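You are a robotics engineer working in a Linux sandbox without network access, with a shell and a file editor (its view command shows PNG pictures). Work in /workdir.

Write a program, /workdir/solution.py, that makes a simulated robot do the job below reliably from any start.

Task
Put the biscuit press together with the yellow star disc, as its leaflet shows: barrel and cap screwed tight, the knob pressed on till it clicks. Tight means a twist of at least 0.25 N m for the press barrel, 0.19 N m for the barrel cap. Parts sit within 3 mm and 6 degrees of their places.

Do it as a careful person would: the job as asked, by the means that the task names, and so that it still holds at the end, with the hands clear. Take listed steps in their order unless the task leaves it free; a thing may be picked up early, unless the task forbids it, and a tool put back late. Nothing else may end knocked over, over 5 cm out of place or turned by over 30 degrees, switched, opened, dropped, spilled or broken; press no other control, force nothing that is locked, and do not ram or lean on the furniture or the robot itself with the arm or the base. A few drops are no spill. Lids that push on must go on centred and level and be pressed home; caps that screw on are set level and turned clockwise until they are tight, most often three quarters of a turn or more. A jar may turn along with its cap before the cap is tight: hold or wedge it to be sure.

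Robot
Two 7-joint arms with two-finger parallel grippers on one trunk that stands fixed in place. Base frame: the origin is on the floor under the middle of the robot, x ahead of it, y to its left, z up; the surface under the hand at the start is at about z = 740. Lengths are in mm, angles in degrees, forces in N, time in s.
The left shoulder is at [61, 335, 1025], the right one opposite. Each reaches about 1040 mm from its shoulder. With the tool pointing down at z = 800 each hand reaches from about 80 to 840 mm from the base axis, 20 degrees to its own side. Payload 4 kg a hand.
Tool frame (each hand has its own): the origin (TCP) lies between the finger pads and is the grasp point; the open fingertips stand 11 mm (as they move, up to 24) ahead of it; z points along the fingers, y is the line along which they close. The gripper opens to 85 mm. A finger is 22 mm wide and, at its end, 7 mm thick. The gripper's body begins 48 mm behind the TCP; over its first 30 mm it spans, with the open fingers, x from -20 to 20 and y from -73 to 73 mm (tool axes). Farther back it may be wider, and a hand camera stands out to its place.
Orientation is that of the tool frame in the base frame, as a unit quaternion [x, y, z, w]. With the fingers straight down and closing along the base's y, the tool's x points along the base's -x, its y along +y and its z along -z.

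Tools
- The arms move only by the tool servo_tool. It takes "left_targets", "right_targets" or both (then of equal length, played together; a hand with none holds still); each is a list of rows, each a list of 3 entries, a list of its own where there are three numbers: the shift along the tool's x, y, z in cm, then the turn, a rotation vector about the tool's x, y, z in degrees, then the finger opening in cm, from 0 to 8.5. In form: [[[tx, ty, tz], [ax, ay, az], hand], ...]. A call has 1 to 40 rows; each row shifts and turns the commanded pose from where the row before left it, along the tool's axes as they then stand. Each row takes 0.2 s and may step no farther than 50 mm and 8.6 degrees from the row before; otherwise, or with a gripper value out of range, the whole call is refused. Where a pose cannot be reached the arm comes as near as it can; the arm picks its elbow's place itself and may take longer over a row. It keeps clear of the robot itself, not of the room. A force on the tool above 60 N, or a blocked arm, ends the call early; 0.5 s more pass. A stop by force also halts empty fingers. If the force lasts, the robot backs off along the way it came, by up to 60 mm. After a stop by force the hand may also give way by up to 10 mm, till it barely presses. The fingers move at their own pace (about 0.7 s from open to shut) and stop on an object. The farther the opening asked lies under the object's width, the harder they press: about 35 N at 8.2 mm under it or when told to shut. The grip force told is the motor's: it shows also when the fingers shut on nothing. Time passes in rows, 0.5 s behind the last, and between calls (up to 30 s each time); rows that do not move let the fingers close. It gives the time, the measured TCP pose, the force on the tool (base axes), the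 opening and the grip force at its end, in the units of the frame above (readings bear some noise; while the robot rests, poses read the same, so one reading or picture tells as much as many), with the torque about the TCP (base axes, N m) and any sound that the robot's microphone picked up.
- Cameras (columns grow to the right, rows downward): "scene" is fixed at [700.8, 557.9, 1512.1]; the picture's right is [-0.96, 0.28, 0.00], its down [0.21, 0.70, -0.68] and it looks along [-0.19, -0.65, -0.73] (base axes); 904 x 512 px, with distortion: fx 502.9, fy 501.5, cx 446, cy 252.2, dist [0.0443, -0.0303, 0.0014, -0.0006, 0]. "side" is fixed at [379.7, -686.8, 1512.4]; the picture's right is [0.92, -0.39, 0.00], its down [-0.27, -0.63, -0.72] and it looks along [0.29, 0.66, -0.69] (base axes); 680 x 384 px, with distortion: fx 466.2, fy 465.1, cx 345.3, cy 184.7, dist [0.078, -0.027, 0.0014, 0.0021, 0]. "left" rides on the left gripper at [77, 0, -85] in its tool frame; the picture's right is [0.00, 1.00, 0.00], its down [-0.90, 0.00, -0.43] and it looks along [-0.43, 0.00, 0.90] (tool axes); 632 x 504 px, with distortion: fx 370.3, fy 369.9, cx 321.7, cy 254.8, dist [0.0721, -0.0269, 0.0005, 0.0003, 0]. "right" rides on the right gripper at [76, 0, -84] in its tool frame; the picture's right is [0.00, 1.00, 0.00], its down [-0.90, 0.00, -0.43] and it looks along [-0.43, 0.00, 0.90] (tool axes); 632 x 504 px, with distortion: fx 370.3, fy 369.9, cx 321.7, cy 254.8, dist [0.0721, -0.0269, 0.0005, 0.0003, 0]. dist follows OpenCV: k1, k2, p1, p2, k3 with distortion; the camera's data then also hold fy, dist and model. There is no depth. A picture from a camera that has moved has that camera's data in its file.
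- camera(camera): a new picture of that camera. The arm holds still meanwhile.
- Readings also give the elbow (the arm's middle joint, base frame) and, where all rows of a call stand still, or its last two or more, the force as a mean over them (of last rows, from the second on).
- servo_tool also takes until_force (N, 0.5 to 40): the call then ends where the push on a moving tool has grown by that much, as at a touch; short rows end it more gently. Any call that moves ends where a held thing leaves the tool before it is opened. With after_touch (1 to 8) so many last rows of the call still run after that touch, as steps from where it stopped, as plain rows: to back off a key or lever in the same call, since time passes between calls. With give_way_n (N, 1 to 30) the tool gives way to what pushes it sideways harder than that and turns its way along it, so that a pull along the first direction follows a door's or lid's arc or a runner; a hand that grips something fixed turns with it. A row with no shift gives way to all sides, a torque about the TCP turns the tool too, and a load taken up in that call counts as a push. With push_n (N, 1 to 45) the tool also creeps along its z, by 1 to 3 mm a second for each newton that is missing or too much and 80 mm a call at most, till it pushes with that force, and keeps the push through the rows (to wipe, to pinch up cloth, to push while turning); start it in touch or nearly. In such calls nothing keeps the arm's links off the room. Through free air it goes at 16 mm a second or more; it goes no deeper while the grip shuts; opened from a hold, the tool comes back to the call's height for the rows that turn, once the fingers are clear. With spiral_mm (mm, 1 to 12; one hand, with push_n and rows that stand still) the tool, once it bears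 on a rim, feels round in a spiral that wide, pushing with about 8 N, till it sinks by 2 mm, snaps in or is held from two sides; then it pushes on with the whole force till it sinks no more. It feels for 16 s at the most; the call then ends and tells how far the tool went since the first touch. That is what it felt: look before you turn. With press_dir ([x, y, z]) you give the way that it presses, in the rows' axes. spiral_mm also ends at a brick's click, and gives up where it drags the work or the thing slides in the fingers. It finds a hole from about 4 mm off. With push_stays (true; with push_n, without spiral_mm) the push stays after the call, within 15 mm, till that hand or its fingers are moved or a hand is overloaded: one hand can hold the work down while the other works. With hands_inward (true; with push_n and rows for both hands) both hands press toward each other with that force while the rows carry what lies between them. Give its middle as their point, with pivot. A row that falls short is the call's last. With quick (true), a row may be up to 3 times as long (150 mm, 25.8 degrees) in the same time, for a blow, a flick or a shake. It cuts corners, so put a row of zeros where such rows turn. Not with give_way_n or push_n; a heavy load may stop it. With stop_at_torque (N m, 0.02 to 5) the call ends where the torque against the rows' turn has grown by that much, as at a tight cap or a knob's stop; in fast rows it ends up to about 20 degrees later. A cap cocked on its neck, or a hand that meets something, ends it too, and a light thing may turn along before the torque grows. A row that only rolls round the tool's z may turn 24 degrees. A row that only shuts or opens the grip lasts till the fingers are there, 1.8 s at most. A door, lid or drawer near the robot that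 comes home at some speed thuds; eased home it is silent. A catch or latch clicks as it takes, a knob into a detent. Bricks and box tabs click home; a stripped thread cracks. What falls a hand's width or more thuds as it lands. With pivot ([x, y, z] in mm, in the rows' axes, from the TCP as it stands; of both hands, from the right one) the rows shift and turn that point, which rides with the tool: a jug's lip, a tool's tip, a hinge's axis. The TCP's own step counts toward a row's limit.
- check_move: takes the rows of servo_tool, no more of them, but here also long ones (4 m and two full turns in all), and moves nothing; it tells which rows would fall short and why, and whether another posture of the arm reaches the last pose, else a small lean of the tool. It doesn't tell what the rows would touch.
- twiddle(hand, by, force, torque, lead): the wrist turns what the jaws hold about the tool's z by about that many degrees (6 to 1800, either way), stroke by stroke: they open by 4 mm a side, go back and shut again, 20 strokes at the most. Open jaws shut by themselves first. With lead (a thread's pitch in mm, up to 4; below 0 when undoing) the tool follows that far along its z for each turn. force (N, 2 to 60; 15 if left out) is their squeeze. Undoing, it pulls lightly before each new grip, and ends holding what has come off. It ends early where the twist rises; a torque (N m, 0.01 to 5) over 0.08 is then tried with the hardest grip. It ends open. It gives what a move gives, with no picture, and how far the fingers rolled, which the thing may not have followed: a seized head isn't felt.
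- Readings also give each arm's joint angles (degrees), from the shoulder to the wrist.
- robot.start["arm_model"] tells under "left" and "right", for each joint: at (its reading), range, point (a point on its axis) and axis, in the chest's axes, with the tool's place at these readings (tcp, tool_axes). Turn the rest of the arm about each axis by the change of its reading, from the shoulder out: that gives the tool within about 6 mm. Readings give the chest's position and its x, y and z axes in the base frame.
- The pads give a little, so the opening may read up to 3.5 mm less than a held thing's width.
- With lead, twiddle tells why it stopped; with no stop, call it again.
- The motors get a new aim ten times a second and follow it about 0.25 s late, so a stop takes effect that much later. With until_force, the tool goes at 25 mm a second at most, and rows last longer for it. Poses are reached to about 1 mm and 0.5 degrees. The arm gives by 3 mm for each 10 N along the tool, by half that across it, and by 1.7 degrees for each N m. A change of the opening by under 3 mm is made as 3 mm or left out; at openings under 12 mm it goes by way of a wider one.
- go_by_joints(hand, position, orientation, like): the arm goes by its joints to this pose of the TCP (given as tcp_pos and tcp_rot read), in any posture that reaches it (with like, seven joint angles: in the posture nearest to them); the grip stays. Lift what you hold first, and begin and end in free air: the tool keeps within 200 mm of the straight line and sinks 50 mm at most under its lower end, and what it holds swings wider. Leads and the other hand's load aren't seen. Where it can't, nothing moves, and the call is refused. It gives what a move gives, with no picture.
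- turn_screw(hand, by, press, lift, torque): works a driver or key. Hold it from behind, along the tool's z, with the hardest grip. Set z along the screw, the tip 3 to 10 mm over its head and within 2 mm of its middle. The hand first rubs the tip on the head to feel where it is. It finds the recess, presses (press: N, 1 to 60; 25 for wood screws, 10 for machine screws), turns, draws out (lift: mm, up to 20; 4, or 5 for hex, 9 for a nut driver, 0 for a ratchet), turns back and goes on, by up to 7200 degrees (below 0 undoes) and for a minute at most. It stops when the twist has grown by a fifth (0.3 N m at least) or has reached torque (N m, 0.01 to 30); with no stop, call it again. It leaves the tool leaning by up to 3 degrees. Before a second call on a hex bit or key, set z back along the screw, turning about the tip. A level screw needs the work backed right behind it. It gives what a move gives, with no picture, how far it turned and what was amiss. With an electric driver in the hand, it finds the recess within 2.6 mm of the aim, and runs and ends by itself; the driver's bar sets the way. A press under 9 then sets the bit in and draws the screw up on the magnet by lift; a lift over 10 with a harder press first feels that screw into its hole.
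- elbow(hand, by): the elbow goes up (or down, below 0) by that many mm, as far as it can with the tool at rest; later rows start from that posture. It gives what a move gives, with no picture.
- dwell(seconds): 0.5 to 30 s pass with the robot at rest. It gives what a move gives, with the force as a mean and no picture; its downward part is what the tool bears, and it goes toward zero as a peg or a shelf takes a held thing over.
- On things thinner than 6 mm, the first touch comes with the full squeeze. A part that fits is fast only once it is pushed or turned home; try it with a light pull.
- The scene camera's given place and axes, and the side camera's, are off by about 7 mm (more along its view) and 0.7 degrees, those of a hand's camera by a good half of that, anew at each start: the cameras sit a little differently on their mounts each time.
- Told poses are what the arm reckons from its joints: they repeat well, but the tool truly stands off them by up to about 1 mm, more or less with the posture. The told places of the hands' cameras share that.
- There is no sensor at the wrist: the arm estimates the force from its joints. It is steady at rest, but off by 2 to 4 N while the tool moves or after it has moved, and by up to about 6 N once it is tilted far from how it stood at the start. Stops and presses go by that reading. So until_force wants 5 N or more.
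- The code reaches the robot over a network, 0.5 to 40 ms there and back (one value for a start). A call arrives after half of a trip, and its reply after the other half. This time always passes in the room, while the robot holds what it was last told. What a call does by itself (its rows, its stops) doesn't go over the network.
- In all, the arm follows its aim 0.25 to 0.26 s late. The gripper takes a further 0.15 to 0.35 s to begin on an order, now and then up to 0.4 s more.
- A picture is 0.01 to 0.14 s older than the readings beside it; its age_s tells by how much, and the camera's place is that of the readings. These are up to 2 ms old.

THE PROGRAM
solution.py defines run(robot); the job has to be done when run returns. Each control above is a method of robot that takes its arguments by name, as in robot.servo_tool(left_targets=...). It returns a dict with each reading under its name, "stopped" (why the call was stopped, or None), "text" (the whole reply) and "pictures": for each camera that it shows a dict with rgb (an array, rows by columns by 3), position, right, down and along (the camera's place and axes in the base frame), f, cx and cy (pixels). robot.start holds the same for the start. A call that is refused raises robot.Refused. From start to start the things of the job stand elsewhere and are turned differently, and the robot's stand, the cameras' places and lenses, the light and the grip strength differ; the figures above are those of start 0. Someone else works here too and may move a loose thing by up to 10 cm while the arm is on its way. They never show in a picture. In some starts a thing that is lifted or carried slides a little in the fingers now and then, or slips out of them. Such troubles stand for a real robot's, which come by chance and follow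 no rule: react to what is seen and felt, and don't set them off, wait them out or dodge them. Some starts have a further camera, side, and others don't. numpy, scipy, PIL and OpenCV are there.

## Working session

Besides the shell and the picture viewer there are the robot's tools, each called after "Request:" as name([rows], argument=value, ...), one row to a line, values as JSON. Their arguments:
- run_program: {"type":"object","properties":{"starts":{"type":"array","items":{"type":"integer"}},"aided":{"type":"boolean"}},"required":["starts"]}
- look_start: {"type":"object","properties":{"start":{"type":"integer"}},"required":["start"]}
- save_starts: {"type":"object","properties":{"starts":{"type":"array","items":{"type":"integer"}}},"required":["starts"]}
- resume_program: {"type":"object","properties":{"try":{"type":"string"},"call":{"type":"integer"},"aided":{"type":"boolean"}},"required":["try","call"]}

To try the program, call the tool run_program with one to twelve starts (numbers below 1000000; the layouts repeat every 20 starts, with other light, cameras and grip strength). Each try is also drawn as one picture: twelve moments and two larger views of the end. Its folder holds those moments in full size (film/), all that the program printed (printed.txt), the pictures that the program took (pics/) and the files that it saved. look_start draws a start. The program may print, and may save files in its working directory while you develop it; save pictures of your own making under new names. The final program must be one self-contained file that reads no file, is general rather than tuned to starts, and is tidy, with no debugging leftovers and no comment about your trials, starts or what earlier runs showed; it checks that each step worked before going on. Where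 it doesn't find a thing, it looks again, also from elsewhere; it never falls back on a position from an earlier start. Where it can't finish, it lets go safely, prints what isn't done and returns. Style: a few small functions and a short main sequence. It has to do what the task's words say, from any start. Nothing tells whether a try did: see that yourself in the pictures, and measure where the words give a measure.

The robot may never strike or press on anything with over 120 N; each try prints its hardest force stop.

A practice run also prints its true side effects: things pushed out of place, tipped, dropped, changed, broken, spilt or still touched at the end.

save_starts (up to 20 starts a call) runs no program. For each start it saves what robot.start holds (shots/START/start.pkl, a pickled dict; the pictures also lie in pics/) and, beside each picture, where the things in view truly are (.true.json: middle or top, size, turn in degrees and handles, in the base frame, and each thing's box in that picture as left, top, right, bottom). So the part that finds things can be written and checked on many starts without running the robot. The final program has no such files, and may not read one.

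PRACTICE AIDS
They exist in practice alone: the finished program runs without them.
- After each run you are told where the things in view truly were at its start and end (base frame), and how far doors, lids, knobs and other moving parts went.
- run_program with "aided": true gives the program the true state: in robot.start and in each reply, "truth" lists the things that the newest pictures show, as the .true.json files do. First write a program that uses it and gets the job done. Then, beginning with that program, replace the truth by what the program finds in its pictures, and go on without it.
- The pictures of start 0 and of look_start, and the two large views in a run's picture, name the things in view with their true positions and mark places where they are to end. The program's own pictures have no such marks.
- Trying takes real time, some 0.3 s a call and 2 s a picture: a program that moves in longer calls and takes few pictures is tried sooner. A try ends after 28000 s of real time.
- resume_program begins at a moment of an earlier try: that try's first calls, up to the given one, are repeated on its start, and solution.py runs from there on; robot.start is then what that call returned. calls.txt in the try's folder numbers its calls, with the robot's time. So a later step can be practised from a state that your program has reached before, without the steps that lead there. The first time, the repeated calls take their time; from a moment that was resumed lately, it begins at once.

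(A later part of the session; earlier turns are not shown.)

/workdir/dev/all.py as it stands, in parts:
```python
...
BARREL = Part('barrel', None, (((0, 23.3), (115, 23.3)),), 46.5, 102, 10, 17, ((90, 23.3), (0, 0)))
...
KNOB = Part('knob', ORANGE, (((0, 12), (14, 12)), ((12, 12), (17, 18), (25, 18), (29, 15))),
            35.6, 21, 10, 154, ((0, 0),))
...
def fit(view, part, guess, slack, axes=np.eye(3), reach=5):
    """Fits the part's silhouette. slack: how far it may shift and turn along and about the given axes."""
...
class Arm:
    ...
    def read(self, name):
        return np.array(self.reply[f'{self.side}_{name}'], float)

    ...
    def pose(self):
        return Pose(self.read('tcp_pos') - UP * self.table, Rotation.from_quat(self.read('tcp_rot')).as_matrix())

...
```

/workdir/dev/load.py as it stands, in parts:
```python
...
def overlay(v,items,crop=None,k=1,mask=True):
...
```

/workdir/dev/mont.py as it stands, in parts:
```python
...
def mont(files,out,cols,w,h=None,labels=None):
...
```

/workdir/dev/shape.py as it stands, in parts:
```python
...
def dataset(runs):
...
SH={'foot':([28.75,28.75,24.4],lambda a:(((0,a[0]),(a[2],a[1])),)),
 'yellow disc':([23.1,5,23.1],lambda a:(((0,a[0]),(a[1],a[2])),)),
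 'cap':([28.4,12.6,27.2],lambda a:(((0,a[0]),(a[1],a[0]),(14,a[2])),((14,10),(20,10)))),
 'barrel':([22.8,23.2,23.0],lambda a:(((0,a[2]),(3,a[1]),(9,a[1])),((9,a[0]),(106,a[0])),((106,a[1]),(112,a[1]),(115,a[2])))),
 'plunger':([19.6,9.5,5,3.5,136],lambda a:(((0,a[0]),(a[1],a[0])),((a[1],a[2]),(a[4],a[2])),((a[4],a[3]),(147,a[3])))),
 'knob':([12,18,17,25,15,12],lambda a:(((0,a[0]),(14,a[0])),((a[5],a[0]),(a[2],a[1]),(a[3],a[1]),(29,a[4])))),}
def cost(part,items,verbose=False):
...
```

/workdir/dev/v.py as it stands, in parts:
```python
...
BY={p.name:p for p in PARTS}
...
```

```bash
cd /workdir; cat src/60_steps.py; cat dev/footer.py dev/build.sh dev/ed.py dev/lg.sh dev/v.py dev/shape.py; cat dev/s1.txt; ps aux | grep python | head
```

```text
# ---------------------------------------------------------------- the steps

# entry: height of the part's underside where it meets the press; loose: where it comes to rest in the hand;
# top: height to be felt when it is home, with the fingers open by feeler; twist: N m to tighten it with.
Joint = namedtuple('Joint', 'entry loose top feeler twist')
JOINTS = {DISC: Joint(25, 25, 17, 0, 0), BARREL: Joint(25, 21.8, 132, 36, 0.38), PLUNGER: Joint(132, 17, 164, 0, 0),
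          CAP: Joint(164, 127, 136, 36, 0.33), KNOB: Joint(164, 155, 183, 0, 0)}


def upright_at(table, arms, spot, opening, what):
    """An arm and a clear pose for it with the fingers straight down at the spot."""
    tools, points = [Pose(spot, hand_turn(yaw)) for yaw in range(0, 360, 15)], table.obstacles([FOOT] + table.fitted)
    arm, (tool,) = table.choose([(price(arm, tool, hand_boxes(opening), points), arm, [tool])
                                 for arm in arms for tool in tools], what)
    return arm, tool


def feel_table(table, arm):
    """Touches the bare table to learn its height as this arm reckons it."""
    _, tool = upright_at(table, [arm], free_spots(table)[0][1] + UP * 45, 0, 'feel the table')
    table.go(arm, tool, 0)
    arm.lower(fingertip(0) + 2, 40)
    height = arm.pose.p[2] - fingertip(0)
    arm.rise(30)
    if abs(height) > 15:
        raise Trouble('the table is not felt where it is seen')
    arm.table += height


def holds_on_foot(table, spot, but):
    """Options to hold the foot from the side, low enough to leave the top to the other hand."""
    points, options = table.obstacles(but), []
    for arm, heading in itertools.product(table.arms, range(30, 150, 10)):
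        R = hand_turn(180 - arm.sign * heading, 66)
        tool = Pose(spot + UP * 17.5 - 13 * R[:, 2], R)
        back = tool.shifted(-65 * tool.axis)
        cost = price(arm, tool, hand_boxes(76), points) + price(arm, back, hand_boxes(76), points)
        options.append((cost / 2, arm, [back, tool]))
    return options


def place_foot(table):
    """Stands the foot where both arms get at it and nothing is in their way."""
    spots = [(extra + min(option[0] for option in holds_on_foot(table, spot, [FOOT, DISC, BARREL])), spot)
             for extra, spot in free_spots(table, [FOOT])[:30]]
    set_down(table, fetch(table, FOOT), sorted(spots, key=lambda entry: entry[0])[:3])


def calibrate(table, arm):
    """Learns how the hand's camera really sits, from views of the foot from all round."""
    sightings = []
    for roll, height, aside in ((60, 140, 60), (60, 55, 0), (150, 70, -35), (240, 55, 0), (240, 140, 60)):
        foot = table.places[FOOT].p
        R = hand_turn(bearing(foot - arm.shoulder) + arm.sign * roll)
        tool = Pose(foot + UP * height + R[:, 1] * aside, R)
        while gap(hand_boxes(85), tool, table.obstacles()) < 15:
            tool = tool.shifted(UP * 10)
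        table.go(arm, tool, 85)
        view = table.look(arm)
        pose = table.see(arm, view, FOOT)
        sightings.append((table.unblocked(view, arm, FOOT, pose), pose))
    error, table.places[FOOT], residual = camera_error_from(sightings)
    if residual > 2.5:
        raise Trouble('the views of the foot do not agree')
    arm.camera_error, arm.camera_doubt = error, 0


def insert(table, part):
    """Lowers the part into the press, feeling round for the way in, and lets go of it there."""
    arm, joint, options = fetch(table, part), JOINTS[part], []
    foot, points = table.places[FOOT].p, table.obstacles([FOOT] + table.fitted)
    for yaw, side in itertools.product(range(0, 360, 15), (65, -65)):
        home = carrying(arm, foot + UP * joint.loose, yaw)
        aside = carrying(arm, foot + UP * (joint.entry + 25), yaw).shifted(flat(home.R @ [-20, side, 0]))
        cost = price(arm, home, arm.boxes(), points) + price(arm, aside, arm.boxes(), points)
        options.append((cost, arm, [aside, home], yaw))
    _, (aside, _), yaw = table.choose(options, f'bring the {part.name} to the press')
    table.go(arm, aside)
    view = table.look(arm)
    measure_hold(arm, view)
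    foot = table.see(arm, view, FOOT).p
    arm.move(carrying(arm, foot + UP * (joint.entry + 12), yaw), within=1)
    for hop in [0 * X] + [spin(UP * (a + 20 * r)) @ X * r for r in (1.3, 2.6) for a in range(0, 360, 60)]:
        start = carrying(arm, foot + hop + UP * (joint.entry + 3), yaw)
        arm.move(start, step=5, within=0.4, until_force=10)
        home = start.p[2] - 3 - (joint.entry - joint.loose)
        if arm.lower(home + 1.3, start.p[2] - home + 4):
            break
        arm.rise(start.p[2] - arm.pose.p[2])
    else:
        arm.rise(20)
        raise Trouble(f'the {part.name} does not go in')
    arm.rise(0.8)
    arm.let_go(part.width + 14)
    table.fitted.append(part)
    arm.rise(max(joint.entry - joint.loose, 40) if part is not PLUNGER else 40)


def feel_top(table, part, force=6):
    """Presses on the top of the press and tells by how much it stands too high."""
    joint = JOINTS[part]
    level = joint.top + fingertip(joint.feeler)
    clear = max(joint.top, 164 * (PLUNGER in table.fitted), 24) + 40
    arm, tool = upright_at(table, table.arms, table.places[FOOT].p + UP * (clear + 24), 36, 'feel the press')
    table.go(arm, tool, 60)
    foot = table.find(arm, FOOT).p
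    arm.asked = joint.feeler
    arm.move(Pose(foot + UP * (clear + 10), tool.R), within=1.5)
    arm.fingers(joint.feeler)
    arm.lower(level + 1, arm.pose.p[2] - level + 6)
    if force > 6:
        arm.touch(30, force)
    height = arm.pose.p[2] - level
    arm.rise(clear - joint.top)
    return height


def twist_tight(turner, holder, part):
    """Turns the part till it stops, then on in small steps till the holding hand feels the whole twist."""
    twist = JOINTS[part].twist
    for _ in range(4):
        start = turner.pose
        turner.reply = turner.robot.twiddle(hand=turner.side, by=1080, force=20, torque=twist - 0.05, lead=2.5)
        turner.asked = turner.opening
        turner.move(Pose(turner.pose.p, start.R), within=3)
        turner.fingers(0)
        rest = holder.torque()
        felt = any(not turner.send([[[0, 0, 0], [0, 0, 0.75], 0]] * 2) and rest - holder.torque() > twist for _ in range(12))
        turner.fingers(part.width + 14)
        turner.move(Pose(turner.pose.p, start.R), within=3)
        if felt:
            return
    raise Trouble(f'the {part.name} does not get tight')


def screw(table, part):
    """One hand holds the foot while the other screws the part tight from above."""
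    options, foot = [], table.places[FOOT].p
    height = JOINTS[part].top + (3 if part is BARREL else 7)
    for (cost, holder, poses), flip in itertools.product(holds_on_foot(table, foot, [FOOT] + table.fitted), (45, 225)):
        turner, yaw = table.other(holder), bearing(poses[1].axis) + flip
        sweep = [Pose(foot + UP * height, hand_turn(yaw - by)) for by in (0, 50, 100)]
        cost += max(price(turner, tool, hand_boxes(72), table.obstacles([FOOT] + table.fitted)) for tool in sweep)
        options.append((cost, holder, poses, sweep[0]))
    holder, (back, side), top = table.choose(options, f'hold the foot for the {part.name}')
    turner = table.other(holder)
    table.go(turner, top.shifted(UP * 75), 76)
    top = top.shifted(table.find(turner, FOOT).p - foot)
    table.together = True
    table.go(holder, back, 76)
    side = side.shifted(table.find(holder, FOOT).p - foot)
    holder.move(side, step=8, within=0.8, until_force=12)
    holder.fingers(0)
    if not holder.grips(FOOT.width):
        raise Trouble('the fingers did not close on the foot')
    turner.move(top.shifted(UP * 40), within=2)
    turner.move(top, step=6, within=0.5, until_force=10)
    twist_tight(turner, holder, part)
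    withdraw(table)


def withdraw(table):
    """Opens the empty hands and draws them back along their fingers, the upper one first."""
    for arm in sorted(table.arms, key=lambda arm: -arm.pose.p[2]):
        if arm.part and not arm.grips(arm.part.width):
            table.lose(arm.part, arm.pose.p)
            arm.part = None
        if arm.pose.p[2] < 230:
            if not arm.part:
                arm.let_go(max(arm.asked, arm.opening + 14))
            arm.send(arm.rows([arm.drawn_in(arm.pose.shifted(65 * (UP if arm.part else -arm.pose.axis)))], step=20))
    table.together = False


def fasten(table, part):
    """Makes the part fast in the way that it takes, and feels that it is home."""
    if JOINTS[part].twist:
        screw(table, part)
    off = feel_top(table, part, 26 if part is KNOB else 6)
    if abs(off) > 2:
        raise Trouble(f'the {part.name} stands {off:.0f} mm off its place')


def attempt(table, step, *arguments):
    """Does a step; after a trouble it draws back, finds everything anew and tries again."""
    for left in range(6, -1, -1):
        try:
            if table.missing():
                table.survey()
            return step(table, *arguments)
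        except (Trouble, table.arms[0].robot.Refused) as trouble:
            if not left:
                raise Trouble(trouble)
            print(f'Trying again: {trouble}.')
            withdraw(table)


def run(robot):
    table = Table(robot)
    try:
        table.survey([View(robot.start['pictures'][arm.side], arm) for arm in table.arms])
        for arm in table.arms:
            attempt(table, feel_table, arm)
        attempt(table, place_foot)
        for arm in table.arms:
            attempt(table, calibrate, arm)
        for part in PARTS[1:]:
            attempt(table, insert, part)
            attempt(table, fasten, part)
        print('The press is put together.')
    except Trouble as trouble:
        print(f'Not finished: {trouble}.')
        withdraw(table)
    for arm in table.arms:
        table.park(arm)


# ================= development logging (not part of the final program) =================
import time as _time, pickle as _pickle, traceback as _tb
np.set_printoptions(precision=1, suppress=True, linewidth=220)
_NAMES={'foot':'biscuit press foot','press':'biscuit press foot','yellow disc':'yellow star disc','barrel':'press barrel','plunger':'press plunger','cap':'barrel cap','knob':'plunger knob'}
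class _D: t=0; truth=[]; log=None; views=[]; depth=0; n=0; calls=0; table=None
def _L(*a):
    if _D.log is None: _D.log=open('log.txt','w')
    print('%6.1f c%d'%(_D.t,_D.calls),'  '*_D.depth,*a,file=_D.log,flush=True)
def _tr(part):
    for t in _D.truth:
        if t['name']==_NAMES[part.name]: return t
def _cmp(part,pose):
    t=_tr(part)
    if not t: return ''
    p=[q for q in PARTS if _NAMES[q.name]==t['name']][0]
    return 'err %s true %s tilt %s yaw %s'%(middle_of(p,pose)+UP*740-t['centre'],t['centre'],t['tilt'],t['yaw'])
def _ps(p): return '%s yaw %.0f lean %.1f'%(p.p,bearing(spin(swing(p.axis,-UP))@-p.R[:,0]),angle(p.axis,-UP))
_STD=('time','left_','right_','chest','right joints','left joints')
def _extra(r): return ' | '.join(l for l in r['text'].split('\n') if not l.startswith(_STD))[:400]
class _Robot:
    def __init__(s,r): s._r=r; s.start=r.start; s.Refused=r.Refused
    def __getattr__(s,k):
        f=getattr(s._r,k)
        def g(**kw):
            try: r=f(**kw)
            except s.Refused as e: _L('REFUSED',k,e); raise
            _D.calls+=1
            if 'time' in r: _D.t=r['time']
            if k=='camera':
                _D.truth=r.get('truth') or []
                if isinstance(_D.truth,dict): _D.truth=_D.truth['things']
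            elif k=='check_move':
                if 'every row is in reach' not in r['text']: _L('check',list(kw)[0][:1],r['text'].replace('\n',' ')[:260])
            else:
                sd='left' if 'left_targets' in kw or kw.get('hand')=='left' else 'right'
                if k=='dwell': _L('dwell T',r['left_ft_torque'],r['right_ft_torque'],'F',r['left_wrist_force'],r['right_wrist_force'],_extra(r))
                else:
                    p=Pose(np.array(r[sd+'_tcp_pos'])-UP*740,Rotation.from_quat(r[sd+'_tcp_rot']).as_matrix())
                    _L('.',sd[0].upper(),k[:5],len(kw.get(sd+'_targets',[])),{a:b for a,b in kw.items() if 'targets' not in a and a!='hand'} or '',_ps(p),'w',r[sd+'_gripper_width'],'F',r[sd+'_wrist_force'],'J',np.array(r[sd+'_joint angles']).round().astype(int),_extra(r).replace('the force on the tool changed by as much as was asked; the commanded pose now','force')[:300])
            return r
        return g
def _wrap(owner,name,before=None,after=None):
    f=owner[name] if isinstance(owner,dict) else getattr(owner,name)
    def g(*a,**k):
        if before: _L('>',name,before(*a,**k))
        _D.depth+=bool(before)
        try: r=f(*a,**k)
        except Trouble as e:
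            if not hasattr(e,'seen'): e.seen=1; _L('TROUBLE in',name,e)
            raise
        finally: _D.depth-=bool(before)
        if after:
            m=after(r,*a,**k)
            if m is not None: _L('=',name,m)
        return r
    if isinstance(owner,dict): owner[name]=g
    else: setattr(owner,name,g)
def _nm(*a,**k): return ' '.join(getattr(x,'name',getattr(x,'side','')) for x in a if isinstance(x,(Part,Arm)))
_G=globals()
for _n in ('pick','set_down','feel_table','place_foot','calibrate','insert','screw','withdraw','fasten'): _wrap(_G,_n,_nm)
_wrap(_G,'feel_top',_nm,lambda r,*a:'%.1f'%r)
_wrap(Table,'survey',_nm,lambda r,t,*a:'; '.join('%s %s ax %s'%(p.name,q.p,q.axis) for p,q in t.places.items())+' clutter %d'%len(t.clutter))
_wrap(Table,'lose',None,lambda r,t,p,near:'LOST %s %s'%(p.name,near))
_wrap(Table,'see',None,lambda r,t,arm,v,p,*a:'%s %s score %.2f share %.2f %s'%(p.name,r.p,_D.last.score,_D.last.share,_cmp(p,r)))
def _keep(r,*a): _D.last=r
_wrap(_G,'refit',None,_keep)
def _keepfit(r,*a,**k): _D.fits.append(r.score)
_D.fits=[]
_wrap(_G,'fit',None,_keepfit)
def _mh0(arm,v): _D.fits=[]; _D.h0=arm.hold; return ''
_wrap(_G,'measure_hold',_mh0,lambda r,arm,v:'%s moved %s (underside %s) turned %s scores %s %s'%(arm.part.name,arm.hold@(UP*arm.part.grip)-_D.h0@(UP*arm.part.grip),arm.hold.p-_D.h0.p,swing(_D.h0.axis,arm.hold.axis),' '.join('%.2f'%x for x in _D.fits),_cmp(arm.part,v.tool@arm.hold)))
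_wrap(_G,'camera_error_from',None,lambda r,*a:'%s %s foot %s res %.2f'%(r[0].p,np.round(rotvec_of(r[0].R),2).tolist(),r[1].p,r[2]))
_View=View.__init__
def _view(self,picture,arm):
    _View(self,picture,arm)
    t=_D.table
    e=dict(n=len(_D.views),call=_D.calls,side=arm.side,pic={k:v for k,v in picture.items() if k!='rgb'},png=cv2.imencode('.png',picture['rgb'])[1].tobytes(),table=arm.table,w=arm.opening,error=(arm.camera_error.p,arm.camera_error.R),mount=(arm.mount.p,arm.mount.R),doubt=arm.camera_doubt,truth=_D.truth,part=arm.part and arm.part.name,hold=arm.part and (arm.hold.p,arm.hold.R),places={p.name:(q.p,q.R) for p,q in t.places.items()},fitted=[p.name for p in t.fitted])
    _D.views.append(e); _L('view',e['n'],arm.side)
View.__init__=_view
_Table=Table.__init__
def _table(self,robot): _Table(self,robot); _D.table=self
Table.__init__=_table
_run=run
def run(robot):
    t0=_time.process_time()
    try: _run(_Robot(robot))
    except Exception: _L(_tb.format_exc()); print(_tb.format_exc()[-700:])
    finally:
        _pickle.dump(_D.views,open('views.pkl','wb')); print('t=%.0f calls=%d views=%d cpu=%.0f'%(_D.t,_D.calls,len(_D.views),_time.process_time()-t0))
#!/bin/bash
# build.sh [final] [extra.py]: concatenates the pieces into solution.py
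cd /workdir
cat src/[0-9]*.py > solution.py
if [ "$1" != final ]; then cat dev/footer.py "$@" >> solution.py; fi
python3 -c "import solution" && wc -l solution.py; rm -rf __pycache__
import os; os.chdir('/workdir')
g='src/10_geometry.py'; v='src/20_vision.py'; a='src/30_arm.py'; t='src/40_table.py'; h='src/50_handling.py'; s='src/60_steps.py'; f='dev/footer.py'
def sub(f,a,b,n=1):
    s=open(f).read(); assert s.count(a)>=1,(f,a); assert n==0 or s.count(a)==1,('many',f,a); open(f,'w').write(s.replace(a,b))
def between(f,a,b,new):
    s=open(f).read(); i=s.index(a); j=s.index(b,i+1) if b else len(s); open(f,'w').write(s[:i]+new+s[j:])
#!/bin/bash
# lg.sh run [from-pattern] [lines] [width]: the log, compact
f=/workdir/runs/$1/log.txt
sed -n "/${2:-view 0 }/,\$p" $f | sed -e 's/stopped in row \([0-9]*\) (\(left\|right\) hand): force lies on the row.s line, as far along as the tool got/STOP \1/' -e "s/{'until_force': \([0-9]*\)}/uf\1/" -e 's/  */ /g' -e 's/ servo / /' | head -${3:-100} | cut -c1-${4:-200}
"""Loads the logged views of a run."""
from load import *
import pickle, mont
BY={p.name:p for p in PARTS}
def views(run):
    out=[]
    for e in pickle.load(open(f'/workdir/runs/{run}/views.pkl','rb')):
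        rgb=cv2.imdecode(np.frombuffer(e['png'],np.uint8),1)
        arm=types.SimpleNamespace(table=e['table'],camera_error=Pose(*e['error']),mount=Pose(*e['mount']),opening=e['w'],camera_doubt=e['doubt'])
        v=View(dict(e['pic'],rgb=rgb),arm); v.raw=rgb; v.e=e
        v.places={BY[k]:Pose(*q) for k,q in e['places'].items()}; v.part=BY.get(e['part']); v.hold=Pose(*e['hold']) if e['hold'] else None
        out.append(v)
    return out
def show(run,ns,cols=3,w=632):
    V=views(run); ims=[]
    for n in ns:
        v=V[n]; items=[(p,q) for p,q in v.places.items() if in_view(v,p,q)>0.3]+([(v.part,v.tool@v.hold)] if v.part else [])
        ims.append(overlay(v,items,mask=False))
    mont.mont(ims,'/workdir/dev/m1.png',cols,w,int(w*504/632),ns)
if __name__=='__main__':
    show(sys.argv[1],[int(a) for a in sys.argv[2:]])
from v import *
import glob,os,data
from scipy.optimize import minimize
def tpose(t,part):
    c=np.array(t['centre'])-UP*740; R=spin(UP*t['yaw'])@spin(Y*t['tilt']); return Pose(c-R[:,2]*height_of(part)/2,R)
def dataset(runs):
    D={p.name:[] for p in PARTS}; VS=[]
    for r in runs:
        V=views(r); cal={}
        for v in V:
            if v.doubt==0: cal.setdefault(v.e['side'],(Pose(*v.e['error']),v.e['table']))
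        for v in V:
            if v.e['side'] in cal and v.e['truth']:
                err,tb=cal[v.e['side']]; v.camera=v.told.shifted(UP*(v.e['table']-tb))@err; v.doubt=0; VS.append(v)
    for s in (18,38,58):
        P=[e for e in data.pictures()[40:] if e['tag'].startswith(f'r{s}_')]
        for side in ('left','right'):
            sg=[]
            for e in P:
                if e['side']==side and e['name']=='foot':
                    v=view_of(e); v.doubt=7; t=truth_of(e['truth'],FOOT)
                    if t:
                        q=refit(v,FOOT,Pose(flat(t['centre'])),25)
                        if q.score>0.8: sg.append((v,q.pose))
            if len(sg)<6: continue
            err,_,res=camera_error_from(sg)
            for e in P:
                if e['side']==side:
                    v=view_of(e,err); v.e=dict(truth=e['truth'],fitted=[]); v.part=None; VS.append(v)
    for v in VS:
        for part in PARTS:
            t=truth_of(v.e['truth'],part)
            if not t or v.part is part or part.name in v.e['fitted'] or (part is FOOT and v.e['fitted']): continue
            p=tpose(t,part); lying=t['tilt']>45
            z=23.3 if lying else 19 if part is DISC else 0
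            if abs(p.p[2]-z)>2: continue
            p=Pose([*p.p[:2],z],p.R if lying else np.eye(3))
            if in_view(v,part,p)>0.85 and np.linalg.norm(middle_of(part,p)-v.camera.p)<300:
                s=refit(v,part,p,5)
                if s.score>0.4: D[part.name].append((v,s.pose))
    return D
SH={'foot':([28.75,28.75,24.4],lambda a:(((0,a[0]),(a[2],a[1])),)),
 'yellow disc':([23.1,5,23.1],lambda a:(((0,a[0]),(a[1],a[2])),)),
 'cap':([28.4,12.6,27.2],lambda a:(((0,a[0]),(a[1],a[0]),(14,a[2])),((14,10),(20,10)))),
 'barrel':([22.8,23.2,23.0],lambda a:(((0,a[2]),(3,a[1]),(9,a[1])),((9,a[0]),(106,a[0])),((106,a[1]),(112,a[1]),(115,a[2])))),
 'plunger':([19.6,9.5,5,3.5,136],lambda a:(((0,a[0]),(a[1],a[0])),((a[1],a[2]),(a[4],a[2])),((a[4],a[3]),(147,a[3])))),
 'knob':([12,18,17,25,15,12],lambda a:(((0,a[0]),(14,a[0])),((a[5],a[0]),(a[2],a[1]),(a[3],a[1]),(29,a[4])))),}
def cost(part,items,verbose=False):
    c=[]
    for v,p in items:
        lying=abs(p.axis[2])<0.7
        s=fit(v,part,p,[10,10,0.25,0,0,8*lying],reach=5)
        pts,n,e,seen,sharp=edges(v,part,s.pose,3); m=misfit(v,s.pose,pts,n,e)[sharp]
        c.append(np.mean(np.minimum(m**2,2))); 
        if verbose: print('   %.2f/%.2f'%(s.score,np.sqrt(c[-1])),end='')
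    return np.mean(c)
if __name__=='__main__':
    D=dataset(sys.argv[2:])
    for name in sys.argv[1].split(','):
        name={'disc':'yellow disc'}.get(name,name)
        items=sorted(D[name],key=lambda i:np.linalg.norm(i[1].p-i[0].camera.p))[:16]; x0,mk=SH[name]
        f=lambda a:cost(BY[name]._replace(pieces=mk(a)),items)
        r=minimize(f,x0,method='Nelder-Mead',options=dict(maxfev=25*len(x0),initial_simplex=np.r_[[x0],x0+np.eye(len(x0))*0.4]))
        print(name,len(D[name]),'now %.3f'%cost(BY[name],items),'start %.3f'%f(x0),'->',r.x,'%.3f'%r.fun); cost(BY[name]._replace(pieces=mk(r.x)),items,True); print()
agent     3100  0.0  0.0   4320  2672 ?        S    01:24   0:00 grep python
```

```bash
cd /workdir/dev; cat load.py data.py | head -80; ls ../runs; cat > shape2.py <<'E'
from shape import *
import time
t0=time.time()
D=dataset(['016_start5','016_start2'])
print(time.time()-t0,{k:len(v) for k,v in D.items()},flush=True)
for name in D:
    items=sorted(D[name],key=lambda i:np.linalg.norm(i[1].p-i[0].camera.p))[:10]; x0,mk=SH[name]
    t0=time.time(); print(name,'now %.3f'%cost(BY[name],items,True)); print('start %.3f'%cost(BY[name]._replace(pieces=mk(x0)),items,True),time.time()-t0,flush=True)
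E
OMP_NUM_THREADS=1 OPENBLAS_NUM_THREADS=1 timeout 400 python3 -u shape2.py
```

```text
import glob,sys,types
sys.path.insert(0,'/workdir/dev')
S=types.ModuleType('S')
exec(compile(''.join(open(f).read() for f in sorted(glob.glob('/workdir/src/[0-9]*.py'))),'/workdir/dev/all.py','exec'),S.__dict__)
open('/workdir/dev/all.py','w').write(''.join(open(f).read() for f in sorted(glob.glob('/workdir/src/[0-9]*.py'))))
globals().update({k:v for k,v in S.__dict__.items() if not k.startswith('__')})
np.set_printoptions(precision=2,suppress=True,linewidth=200)
NAMES={'foot':'biscuit press foot','yellow disc':'yellow star disc','barrel':'press barrel','plunger':'press plunger','cap':'barrel cap','knob':'plunger knob'}
def truth_of(tr,part):
    for t in tr if isinstance(tr,list) else tr['things']:
        if t['name']==NAMES[part.name]: return t
def view_of(e,fix=None):
    tool=Pose(np.array(e['p'])-UP*740,Rotation.from_quat(e['q']).as_matrix())
    arm=types.SimpleNamespace(table=740,camera_error=fix or Pose([0,0,0]),mount=tool.inv()@camera_pose(e['pic'],740),opening=e['w'],camera_doubt=0 if fix else 5)
    v=View(e['pic'],arm); v.raw=e['pic']['rgb']; return v
def overlay(v,items,crop=None,k=1,mask=True):
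    im=v.raw[...,::-1].copy()
    if mask: im[(v.clear==0)]=im[(v.clear==0)]*0.7+np.array([60,0,0])
    x0=y0=0
    if crop is not None:
        uv=np.concatenate([v.project(p@body_of(part)) for part,p in items]); x0,y0=np.maximum(uv.min(0)-crop,0).astype(int); x1,y1=np.maximum(uv.max(0)+crop,[x0+5,y0+5]).astype(int); im=im[y0:y1,x0:x1]
        if im.size==0: return np.zeros((10,10,3),np.uint8)
    im=cv2.resize(im,None,fx=k,fy=k,interpolation=cv2.INTER_CUBIC)
    for part,p in items:
        pts,n,e,seen,sharp=edges(v,part,p,2); uv=v.project(p@pts); good=sharp&(np.abs(misfit(v,p,pts,n,e))<1)
        for q,g,s in zip(uv,good,seen):
            cv2.circle(im,tuple(int(round(a)) for a in (q-[x0,y0]+0.5)*k-0.5),1 if k>1 else 0,(0,255,0) if g else (0,0,255) if s else (255,0,0),-1)
    return im
import pickle,json,numpy as np,glob
def pictures():
    out=[]
    for s in range(20):
        st=pickle.load(open(f'/workdir/shots/{s}/start.pkl','rb'))
        tr={}
        for f in glob.glob(f'/workdir/shots/{s}/pics/*.true.json'):
            for t in json.load(open(f))['things']: tr[(t['name'],tuple(t['centre']))]=t
        for side in ('left','right'):
            out.append(dict(tag=f's{s}{side[0]}',side=side,pic=st['pictures'][side],p=np.array(st[side+'_tcp_pos']),q=st[side+'_tcp_rot'],w=st[side+'_gripper_width'],truth=list(tr.values())))
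    from scipy.spatial.transform import Rotation as Rot
    for s in (18,38,58):
        for i,e in enumerate(pickle.load(open(f'/workdir/runs/013_start{s}/log.pkl','rb'))):
            out.append(dict(tag=f'r{s}_{i}',side=e['side'],pic=e['pic'],p=e['p'],q=Rot.from_matrix(e['R']).as_quat(),w=e['w'],truth=e['truth'],name=e['name']))
    return out
002_start0
003_start5
004_start5
005_start5
006_start5
007_start0
008_start5
009_start5
010_start5
011_start5
012_start5
013_start18
013_start38
013_start58
014_start5
015_start2
015_start5
016_start2
016_start5
19.755953311920166 {'foot': 70, 'yellow disc': 6, 'barrel': 13, 'plunger': 4, 'cap': 17, 'knob': 22}
   0.95/0.47   0.99/0.35   0.97/0.36   1.00/0.28   1.00/0.32   0.98/0.37   1.00/0.25   1.00/0.29   1.00/0.30   1.00/0.31foot now 0.113
   0.95/0.47   0.99/0.35   0.97/0.36   1.00/0.28   1.00/0.32   0.98/0.37   1.00/0.25   1.00/0.29   1.00/0.30   1.00/0.31start 0.113 0.2960631847381592
   0.79/0.52   0.97/0.41   0.97/0.37   0.99/0.40   1.00/0.29   0.93/0.50yellow disc now 0.177
   0.95/0.48   0.99/0.38   0.87/0.56   0.92/0.50   0.95/0.49   0.68/0.79start 0.302 0.14507770538330078
   0.92/0.43   0.83/0.53   0.82/0.63   0.46/0.63   0.64/0.60   0.85/0.61   0.87/0.32   0.90/0.60   0.92/0.55   0.85/0.65barrel now 0.318
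   0.00/0.51   0.01/0.75   0.49/1.01   0.84/0.62   0.87/0.60   0.37/1.06   0.48/1.02   0.95/0.47   0.92/0.52   0.55/0.96start 0.618 0.26571106910705566
   0.88/0.58   0.86/0.61   1.00/0.30   1.00/0.32plunger now 0.225
   0.88/0.54   0.84/0.61   1.00/0.23   1.00/0.26start 0.197 0.07500839233398438
   0.00/0.69   0.56/0.55   0.03/0.59   0.10/0.88   0.88/0.64   0.49/0.60   0.71/0.70   0.62/0.90   0.28/0.98   0.45/0.68cap now 0.539
   0.96/0.42   0.96/0.40   0.97/0.40   0.92/0.48   0.99/0.36   1.00/0.24   0.96/0.40   0.93/0.30   0.94/0.45   0.98/0.29start 0.145 0.2131023406982422
   0.60/0.66   0.99/0.40   0.67/0.69   0.98/0.43   0.61/0.93   0.94/0.37   0.52/0.84   0.71/0.86   0.90/0.48   0.66/0.86knob now 0.467
   0.60/0.66   0.99/0.40   0.67/0.69   0.98/0.43   0.61/0.93   0.94/0.37   0.52/0.84   0.71/0.86   0.90/0.48   0.66/0.86start 0.467 0.1774125099182129
```

```bash
cd /workdir/dev; export OMP_NUM_THREADS=1 OPENBLAS_NUM_THREADS=1; python3 - <<'E'
import re
s=open('shape.py').read()
s=s.replace("'barrel':([22.8,23.2,23.0],lambda a:(((0,a[2]),(3,a[1]),(9,a[1])),((9,a[0]),(106,a[0])),((106,a[1]),(112,a[1]),(115,a[2])))),","'barrel':([23.0,23.0],lambda a:(((0,a[1]),(3,a[0]),(112,a[0]),(115,a[1])),)),")
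s=s.replace("[10,10,0.25,0,0,8*lying]","[10,10,0.5,0,0,8*lying]")
open('shape.py','w').write(s)
E
(timeout 500 python3 -u shape.py foot,disc,cap 016_start5 016_start2 > s1.txt 2>&1 &) ; timeout 500 python3 -u shape.py barrel,plunger,knob 016_start5 016_start2; cat s1.txt
```

```text
(no output)
```

```bash
cd /workdir/dev; export OMP_NUM_THREADS=1 OPENBLAS_NUM_THREADS=1; ps aux | grep shape | head -3; cat > shape3.py <<'E'
from shape import *
import time,faulthandler
faulthandler.dump_traceback_later(70,exit=True)
D=dataset(['016_start5','016_start2'])
print('data',flush=True)
name='cap'
items=sorted(D[name],key=lambda i:np.linalg.norm(i[1].p-i[0].camera.p))[:16]; x0,mk=SH[name]
def f(a):
    t=time.time(); c=cost(BY[name]._replace(pieces=mk(a)),items); print(a,c,time.time()-t,flush=True); return c
r=minimize(f,x0,method='Nelder-Mead',options=dict(maxfev=10,initial_simplex=np.r_[[x0],x0+np.eye(len(x0))*0.4]))
E
timeout 100 python3 -u shape3.py
```

```text
agent     3166  0.0  0.0   4320  2652 ?        S    01:34   0:00 grep shape
data
[28.4 12.6 27.2] 0.10679484370371883 0.2697591781616211
[28.8 12.6 27.2] 0.1724613786542216 0.2672598361968994
[28.4 13.  27.2] 0.11492360272895079 0.27568531036376953
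[28.4 12.6 27.6] 0.13399122248120626 0.2709486484527588
[28.   12.87 27.47] 0.17947077608971912 0.26494884490966797
[28.6  12.67 27.27] 0.12344834462380604 0.26586008071899414
[28.53 12.91 26.84] 0.1318937894243012 0.26798033714294434
[28.5  12.83 27.03] 0.12077708340126928 0.2662639617919922
[28.27 12.96 27.02] 0.11220635719847816 0.28311967849731445
[28.21 12.87 27.25] 0.11642333191324528 0.2624094486236572
```

```bash
cd /workdir/dev; export OMP_NUM_THREADS=1 OPENBLAS_NUM_THREADS=1; timeout 100 python3 -u -c "
import faulthandler,sys,runpy
faulthandler.dump_traceback_later(75,exit=True)
sys.argv=['shape.py','cap','016_start5','016_start2']
runpy.run_path('shape.py',run_name='__main__')" 2>&1 | tail -20
```

```text
cap 17 now 0.255 start 0.107 -> [28.36 12.66 27.03] 0.103
   0.95/0.42   0.96/0.39   0.98/0.36   0.95/0.42   0.99/0.35   1.00/0.23   0.94/0.37   0.94/0.25   0.94/0.41   0.98/0.27   1.00/0.22   1.00/0.24   1.00/0.25   0.81/0.34   0.99/0.27   1.00/0.21
```

```bash
cd /workdir/dev; export OMP_NUM_THREADS=1 OPENBLAS_NUM_THREADS=1; /usr/bin/time -v timeout 400 python3 -u shape.py foot,disc,barrel,plunger,knob 016_start5 016_start2 2>&1 | grep -v '^\s[A-Z]' ; free -m
```

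```text
bash: line 89: /usr/bin/time: No such file or directory
               total        used        free      shared  buff/cache   available
Mem:            3984         335        3321          13         545        3648
Swap:              0           0           0
```

```bash
cd /workdir/dev; export OMP_NUM_THREADS=1 OPENBLAS_NUM_THREADS=1; timeout 400 python3 -u shape.py foot,disc,barrel,plunger,knob 016_start5 016_start2 2>&1
```

```text
foot 70 now 0.107 start 0.107 -> [28.97 28.85 24.07] 0.099
   0.96/0.42   1.00/0.35   0.97/0.34   1.00/0.27   1.00/0.30   0.97/0.35   1.00/0.24   1.00/0.27   1.00/0.30   1.00/0.30   1.00/0.31   1.00/0.29   1.00/0.28   1.00/0.30   0.97/0.35   0.99/0.32
yellow disc 6 now 0.152 start 0.226 -> [23.68  3.77 23.71] 0.070
   1.00/0.24   1.00/0.20   0.99/0.26   1.00/0.27   1.00/0.32   1.00/0.29
barrel 13 now 0.328 start 0.461 -> [23.64 23.7 ] 0.178
   0.92/0.41   0.85/0.33   0.28/0.32   0.20/0.55   0.30/0.56   0.51/0.27   0.20/0.33   0.57/0.61   0.64/0.57   0.90/0.35   0.80/0.34   0.92/0.29   0.67/0.35
plunger 4 now 0.220 start 0.192 -> [ 19.75   9.67   5.     3.93 136.14] 0.095
   0.85/0.53   0.81/0.21   1.00/0.12   1.00/0.20
knob 22 now 0.438 start 0.438 -> [12.07 18.06 16.22 23.8  12.83 15.99] 0.246
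   0.63/0.62   0.99/0.31   0.69/0.60   0.98/0.27   0.81/0.65   1.00/0.26   0.82/0.68   0.91/0.54   0.92/0.49   0.95/0.48   0.97/0.44   1.00/0.39   0.97/0.39   0.99/0.36   0.95/0.45   0.83/0.69
```

```bash
cd /workdir; python3 - <<'E'
import json,glob
for s in (5,2):
    seen={}
    for f in glob.glob(f'shots/{s}/pics/*.true.json'):
        for t in json.load(open(f))['things']: seen[t['name'],tuple(t['centre'])]=t
    for t in seen.values(): print({k:v for k,v in t.items() if k!='box'})
    print()
E
```

```text
{'name': 'biscuit press foot', 'centre': [638.0, -73.0, 752.0], 'size': [58.0, 58.0, 25.0], 'yaw': -77.0, 'tilt': 0, 'foot_top_z': [740.0, 765.0]}
{'name': 'yellow star disc', 'centre': [694.0, -295.0, 761.0], 'size': [47.0, 47.0, 5.0], 'yaw': 78.0, 'tilt': 0, 'foot_top_z': [759.0, 764.0]}
{'name': 'press plunger', 'centre': [778.0, 93.0, 813.0], 'size': [39.0, 39.0, 147.0], 'yaw': -135.0, 'tilt': 0, 'foot_top_z': [740.0, 887.0]}
{'name': 'press barrel', 'centre': [494.0, -139.0, 763.0], 'size': [47.0, 47.0, 115.0], 'yaw': -30.0, 'tilt': 90, 'foot_top_z': [740.0, 787.0]}
{'name': 'barrel cap', 'centre': [479.0, -22.0, 750.0], 'size': [57.0, 57.0, 20.0], 'yaw': -105.0, 'tilt': 0, 'foot_top_z': [740.0, 760.0]}
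{'name': 'plunger knob', 'centre': [733.0, -197.0, 754.0], 'size': [36.0, 36.0, 29.0], 'yaw': -58.0, 'tilt': 0, 'foot_top_z': [740.0, 769.0]}
{'name': 'pressing block', 'centre': [580.0, 335.0, 752.0], 'size': [48.0, 48.0, 24.0], 'yaw': 90.0, 'tilt': 0, 'foot_top_z': [740.0, 764.0]}
{'name': 'pink flower disc', 'centre': [618.0, -279.0, 761.0], 'size': [47.0, 47.0, 5.0], 'yaw': 78.0, 'tilt': 0, 'foot_top_z': [759.0, 764.0]}
{'name': 'pressing block', 'centre': [670.0, 335.0, 752.0], 'size': [48.0, 48.0, 24.0], 'yaw': 90.0, 'tilt': 0, 'foot_top_z': [740.0, 764.0]}
{'name': 'disc rest', 'centre': [694.0, -295.0, 749.0], 'size': [210.0, 52.0, 19.0], 'yaw': 168.0, 'tilt': 0, 'foot_top_z': [740.0, 759.0]}

{'name': 'biscuit press foot', 'centre': [650.0, 178.0, 752.0], 'size': [58.0, 58.0, 25.0], 'yaw': -165.0, 'tilt': 0, 'foot_top_z': [740.0, 765.0]}
{'name': 'yellow star disc', 'centre': [588.0, -277.0, 761.0], 'size': [47.0, 47.0, 5.0], 'yaw': 92.0, 'tilt': 0, 'foot_top_z': [759.0, 764.0]}
{'name': 'press plunger', 'centre': [780.0, -49.0, 813.0], 'size': [39.0, 39.0, 147.0], 'yaw': -141.0, 'tilt': 0, 'foot_top_z': [740.0, 887.0]}
{'name': 'press barrel', 'centre': [630.0, -71.0, 763.0], 'size': [47.0, 47.0, 115.0], 'yaw': 177.0, 'tilt': 90, 'foot_top_z': [740.0, 787.0]}
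{'name': 'barrel cap', 'centre': [656.0, -180.0, 750.0], 'size': [57.0, 57.0, 20.0], 'yaw': -167.0, 'tilt': 0, 'foot_top_z': [740.0, 760.0]}
{'name': 'plunger knob', 'centre': [736.0, -206.0, 754.0], 'size': [36.0, 36.0, 29.0], 'yaw': -171.0, 'tilt': 0, 'foot_top_z': [740.0, 769.0]}
{'name': 'pink flower disc', 'centre': [510.0, -280.0, 761.0], 'size': [47.0, 47.0, 5.0], 'yaw': 92.0, 'tilt': 0, 'foot_top_z': [759.0, 764.0]}
{'name': 'disc rest', 'centre': [588.0, -277.0, 749.0], 'size': [210.0, 52.0, 19.0], 'yaw': -178.0, 'tilt': 0, 'foot_top_z': [740.0, 759.0]}
{'name': 'green clover disc', 'centre': [666.0, -274.0, 761.0], 'size': [47.0, 47.0, 5.0], 'yaw': 92.0, 'tilt': 0, 'foot_top_z': [759.0, 764.0]}
{'name': 'pressing block', 'centre': [580.0, 335.0, 752.0], 'size': [48.0, 48.0, 24.0], 'yaw': 90.0, 'tilt': 0, 'foot_top_z': [740.0, 764.0]}
{'name': 'pressing block', 'centre': [670.0, 335.0, 752.0], 'size': [48.0, 48.0, 24.0], 'yaw': 90.0, 'tilt': 0, 'foot_top_z': [740.0, 764.0]}
{'name': 'strainer plate', 'centre': [590.0, 440.0, 748.0], 'size': [68.0, 68.0, 16.0], 'yaw': 90.0, 'tilt': 0, 'foot_top_z': [740.0, 756.0]}
```

```bash
cd /workdir; cat dev/t6.py dev/mont.py dev/t3.py; ls runs/016_start5 runs/016_start5/pics | head -30
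```

```text
from v import *
V=views('016_start5'); W=views('016_start2'); ims=[]; lab=[]
for VV,n,part in ((V,35,CAP),(V,18,DISC),(V,25,BARREL),(V,22,BARREL),(V,31,PLUNGER),(W,37,PLUNGER),(V,28,FOOT),(W,14,FOOT)):
    v=VV[n]; s=refit(v,part,v.places[part]); ims.append(overlay(v,[(part,s.pose)],14,4,mask=False)); lab.append('%d %s %.2f'%(n,part.name,s.score))
mont.mont(ims,'/workdir/dev/m1.png',3,660,640,lab)
import sys,cv2,numpy as np
def mont(files,out,cols,w,h=None,labels=None):
    ims=[]
    for i,f in enumerate(files):
        im=cv2.imread(f) if isinstance(f,str) else f
        if im is None: im=np.zeros((100,100,3),np.uint8)
        hh=h or int(w*0.75)
        s=min(w/im.shape[1],hh/im.shape[0])
        im=cv2.resize(im,None,fx=s,fy=s,interpolation=cv2.INTER_AREA if s<1 else cv2.INTER_CUBIC)
        c=np.zeros((hh,w,3),np.uint8); c[:min(hh,im.shape[0]),:min(w,im.shape[1])]=im[:hh,:w]
        if labels: cv2.putText(c,str(labels[i]),(4,16),0,0.55,(0,0,255),2)
        ims.append(c)
    while len(ims)%cols: ims.append(np.zeros_like(ims[0]))
    cv2.imwrite(out,np.vstack([np.hstack(ims[i:i+cols]) for i in range(0,len(ims),cols)]))
if __name__=='__main__':
    import os
    mont(sys.argv[4:],sys.argv[1],int(sys.argv[2]),int(sys.argv[3]),labels=[os.path.basename(f) for f in sys.argv[4:]])
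from load import *
from data import pictures
import time,pickle,mont
P=pictures()[:40]
rows=[]; bad=[]
t0=time.time()
for e in P:
    v=view_of(e)
    for part in PARTS:
        t=truth_of(e['truth'],part)
        c=np.array(t['centre'])-UP*740
        R=spin(UP*t['yaw'])@spin(Y*t['tilt']); tp=Pose(c-R[:,2]*height_of(part)/2,R)
        vis=v.shows(v.project(tp@outline(v,part,tp)[0])).mean() if len(outline(v,part,tp)[0]) else 0
        ss=search(v,part)
        hit=[s for s in ss if np.linalg.norm((middle_of(part,s.pose)-c)[:2])<15]; miss=[s for s in ss if s not in hit]
        hs=max([s.score for s in hit],default=0); ms=max([s.score for s in miss],default=0)
        rows.append((e['tag'],part.name,vis,hs,ms))
        if vis>0.7 and hs<0.6: bad.append((f"{e['tag']} {part.name} low {hs:.2f}",overlay(v,[(part,hit[0].pose if hit else tp)],25,3)))
        if ms>0.55: bad.append((f"{e['tag']} {part.name} FALSE {ms:.2f}",overlay(v,[(part,miss[0].pose)],25,3)))
print(time.time()-t0)
for part in PARTS:
    r=[x for x in rows if x[1]==part.name]
    print(part.name,'true',np.sort([x[3] for x in r if x[2]>0.7]),'\n   false',np.sort([x[4] for x in r])[-8:])
if bad: mont.mont([b[1] for b in bad[:48]],'/workdir/dev/m1.png',8,240,240,[b[0] for b in bad])
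runs/016_start5:
calls.txt
film
film.png
log.txt
pics
printed.txt
solution.py
views.pkl

runs/016_start5/pics:
000_left.json
000_left.png
000_right.json
000_right.png
000_scene.json
000_scene.png
000_side.json
000_side.png
005_right.json
005_right.png
010_left.json
010_left.png
026_right.json
026_right.png
030_right.json
030_right.png
037_right.json
037_right.png
047_left.json
```

```bash
cd /workdir/dev; export OMP_NUM_THREADS=1 OPENBLAS_NUM_THREADS=1; cat > t7.py <<'E'
from shape import *
D=dataset(['016_start5','016_start2'])
ims=[];lab=[]
B=BARREL._replace(pieces=(((0,23.5),(115,23.5)),))
K=KNOB._replace(pieces=SH['knob'][1]([12,18,16.2,23.8,12.8,16]))
for part,name,idx in ((B,'barrel',(0,2,3,4,6)),(K,'knob',(0,2,4,6))):
    items=sorted(D[name],key=lambda i:np.linalg.norm(i[1].p-i[0].camera.p))
    for i in idx:
        v,p=items[i]; lying=abs(p.axis[2])<0.7
        s=fit(v,part,p,[10,10,2,0,0,8*lying]); ims.append(overlay(v,[(part,s.pose)],12,5,mask=False)); lab.append('%s %.2f dz %.1f'%(name,s.score,s.pose.p[2]-p.p[2]))
mont.mont(ims,'/workdir/dev/m1.png',3,660,560,lab)
E
timeout 300 python3 -u t7.py
```

```text
(no output)
```

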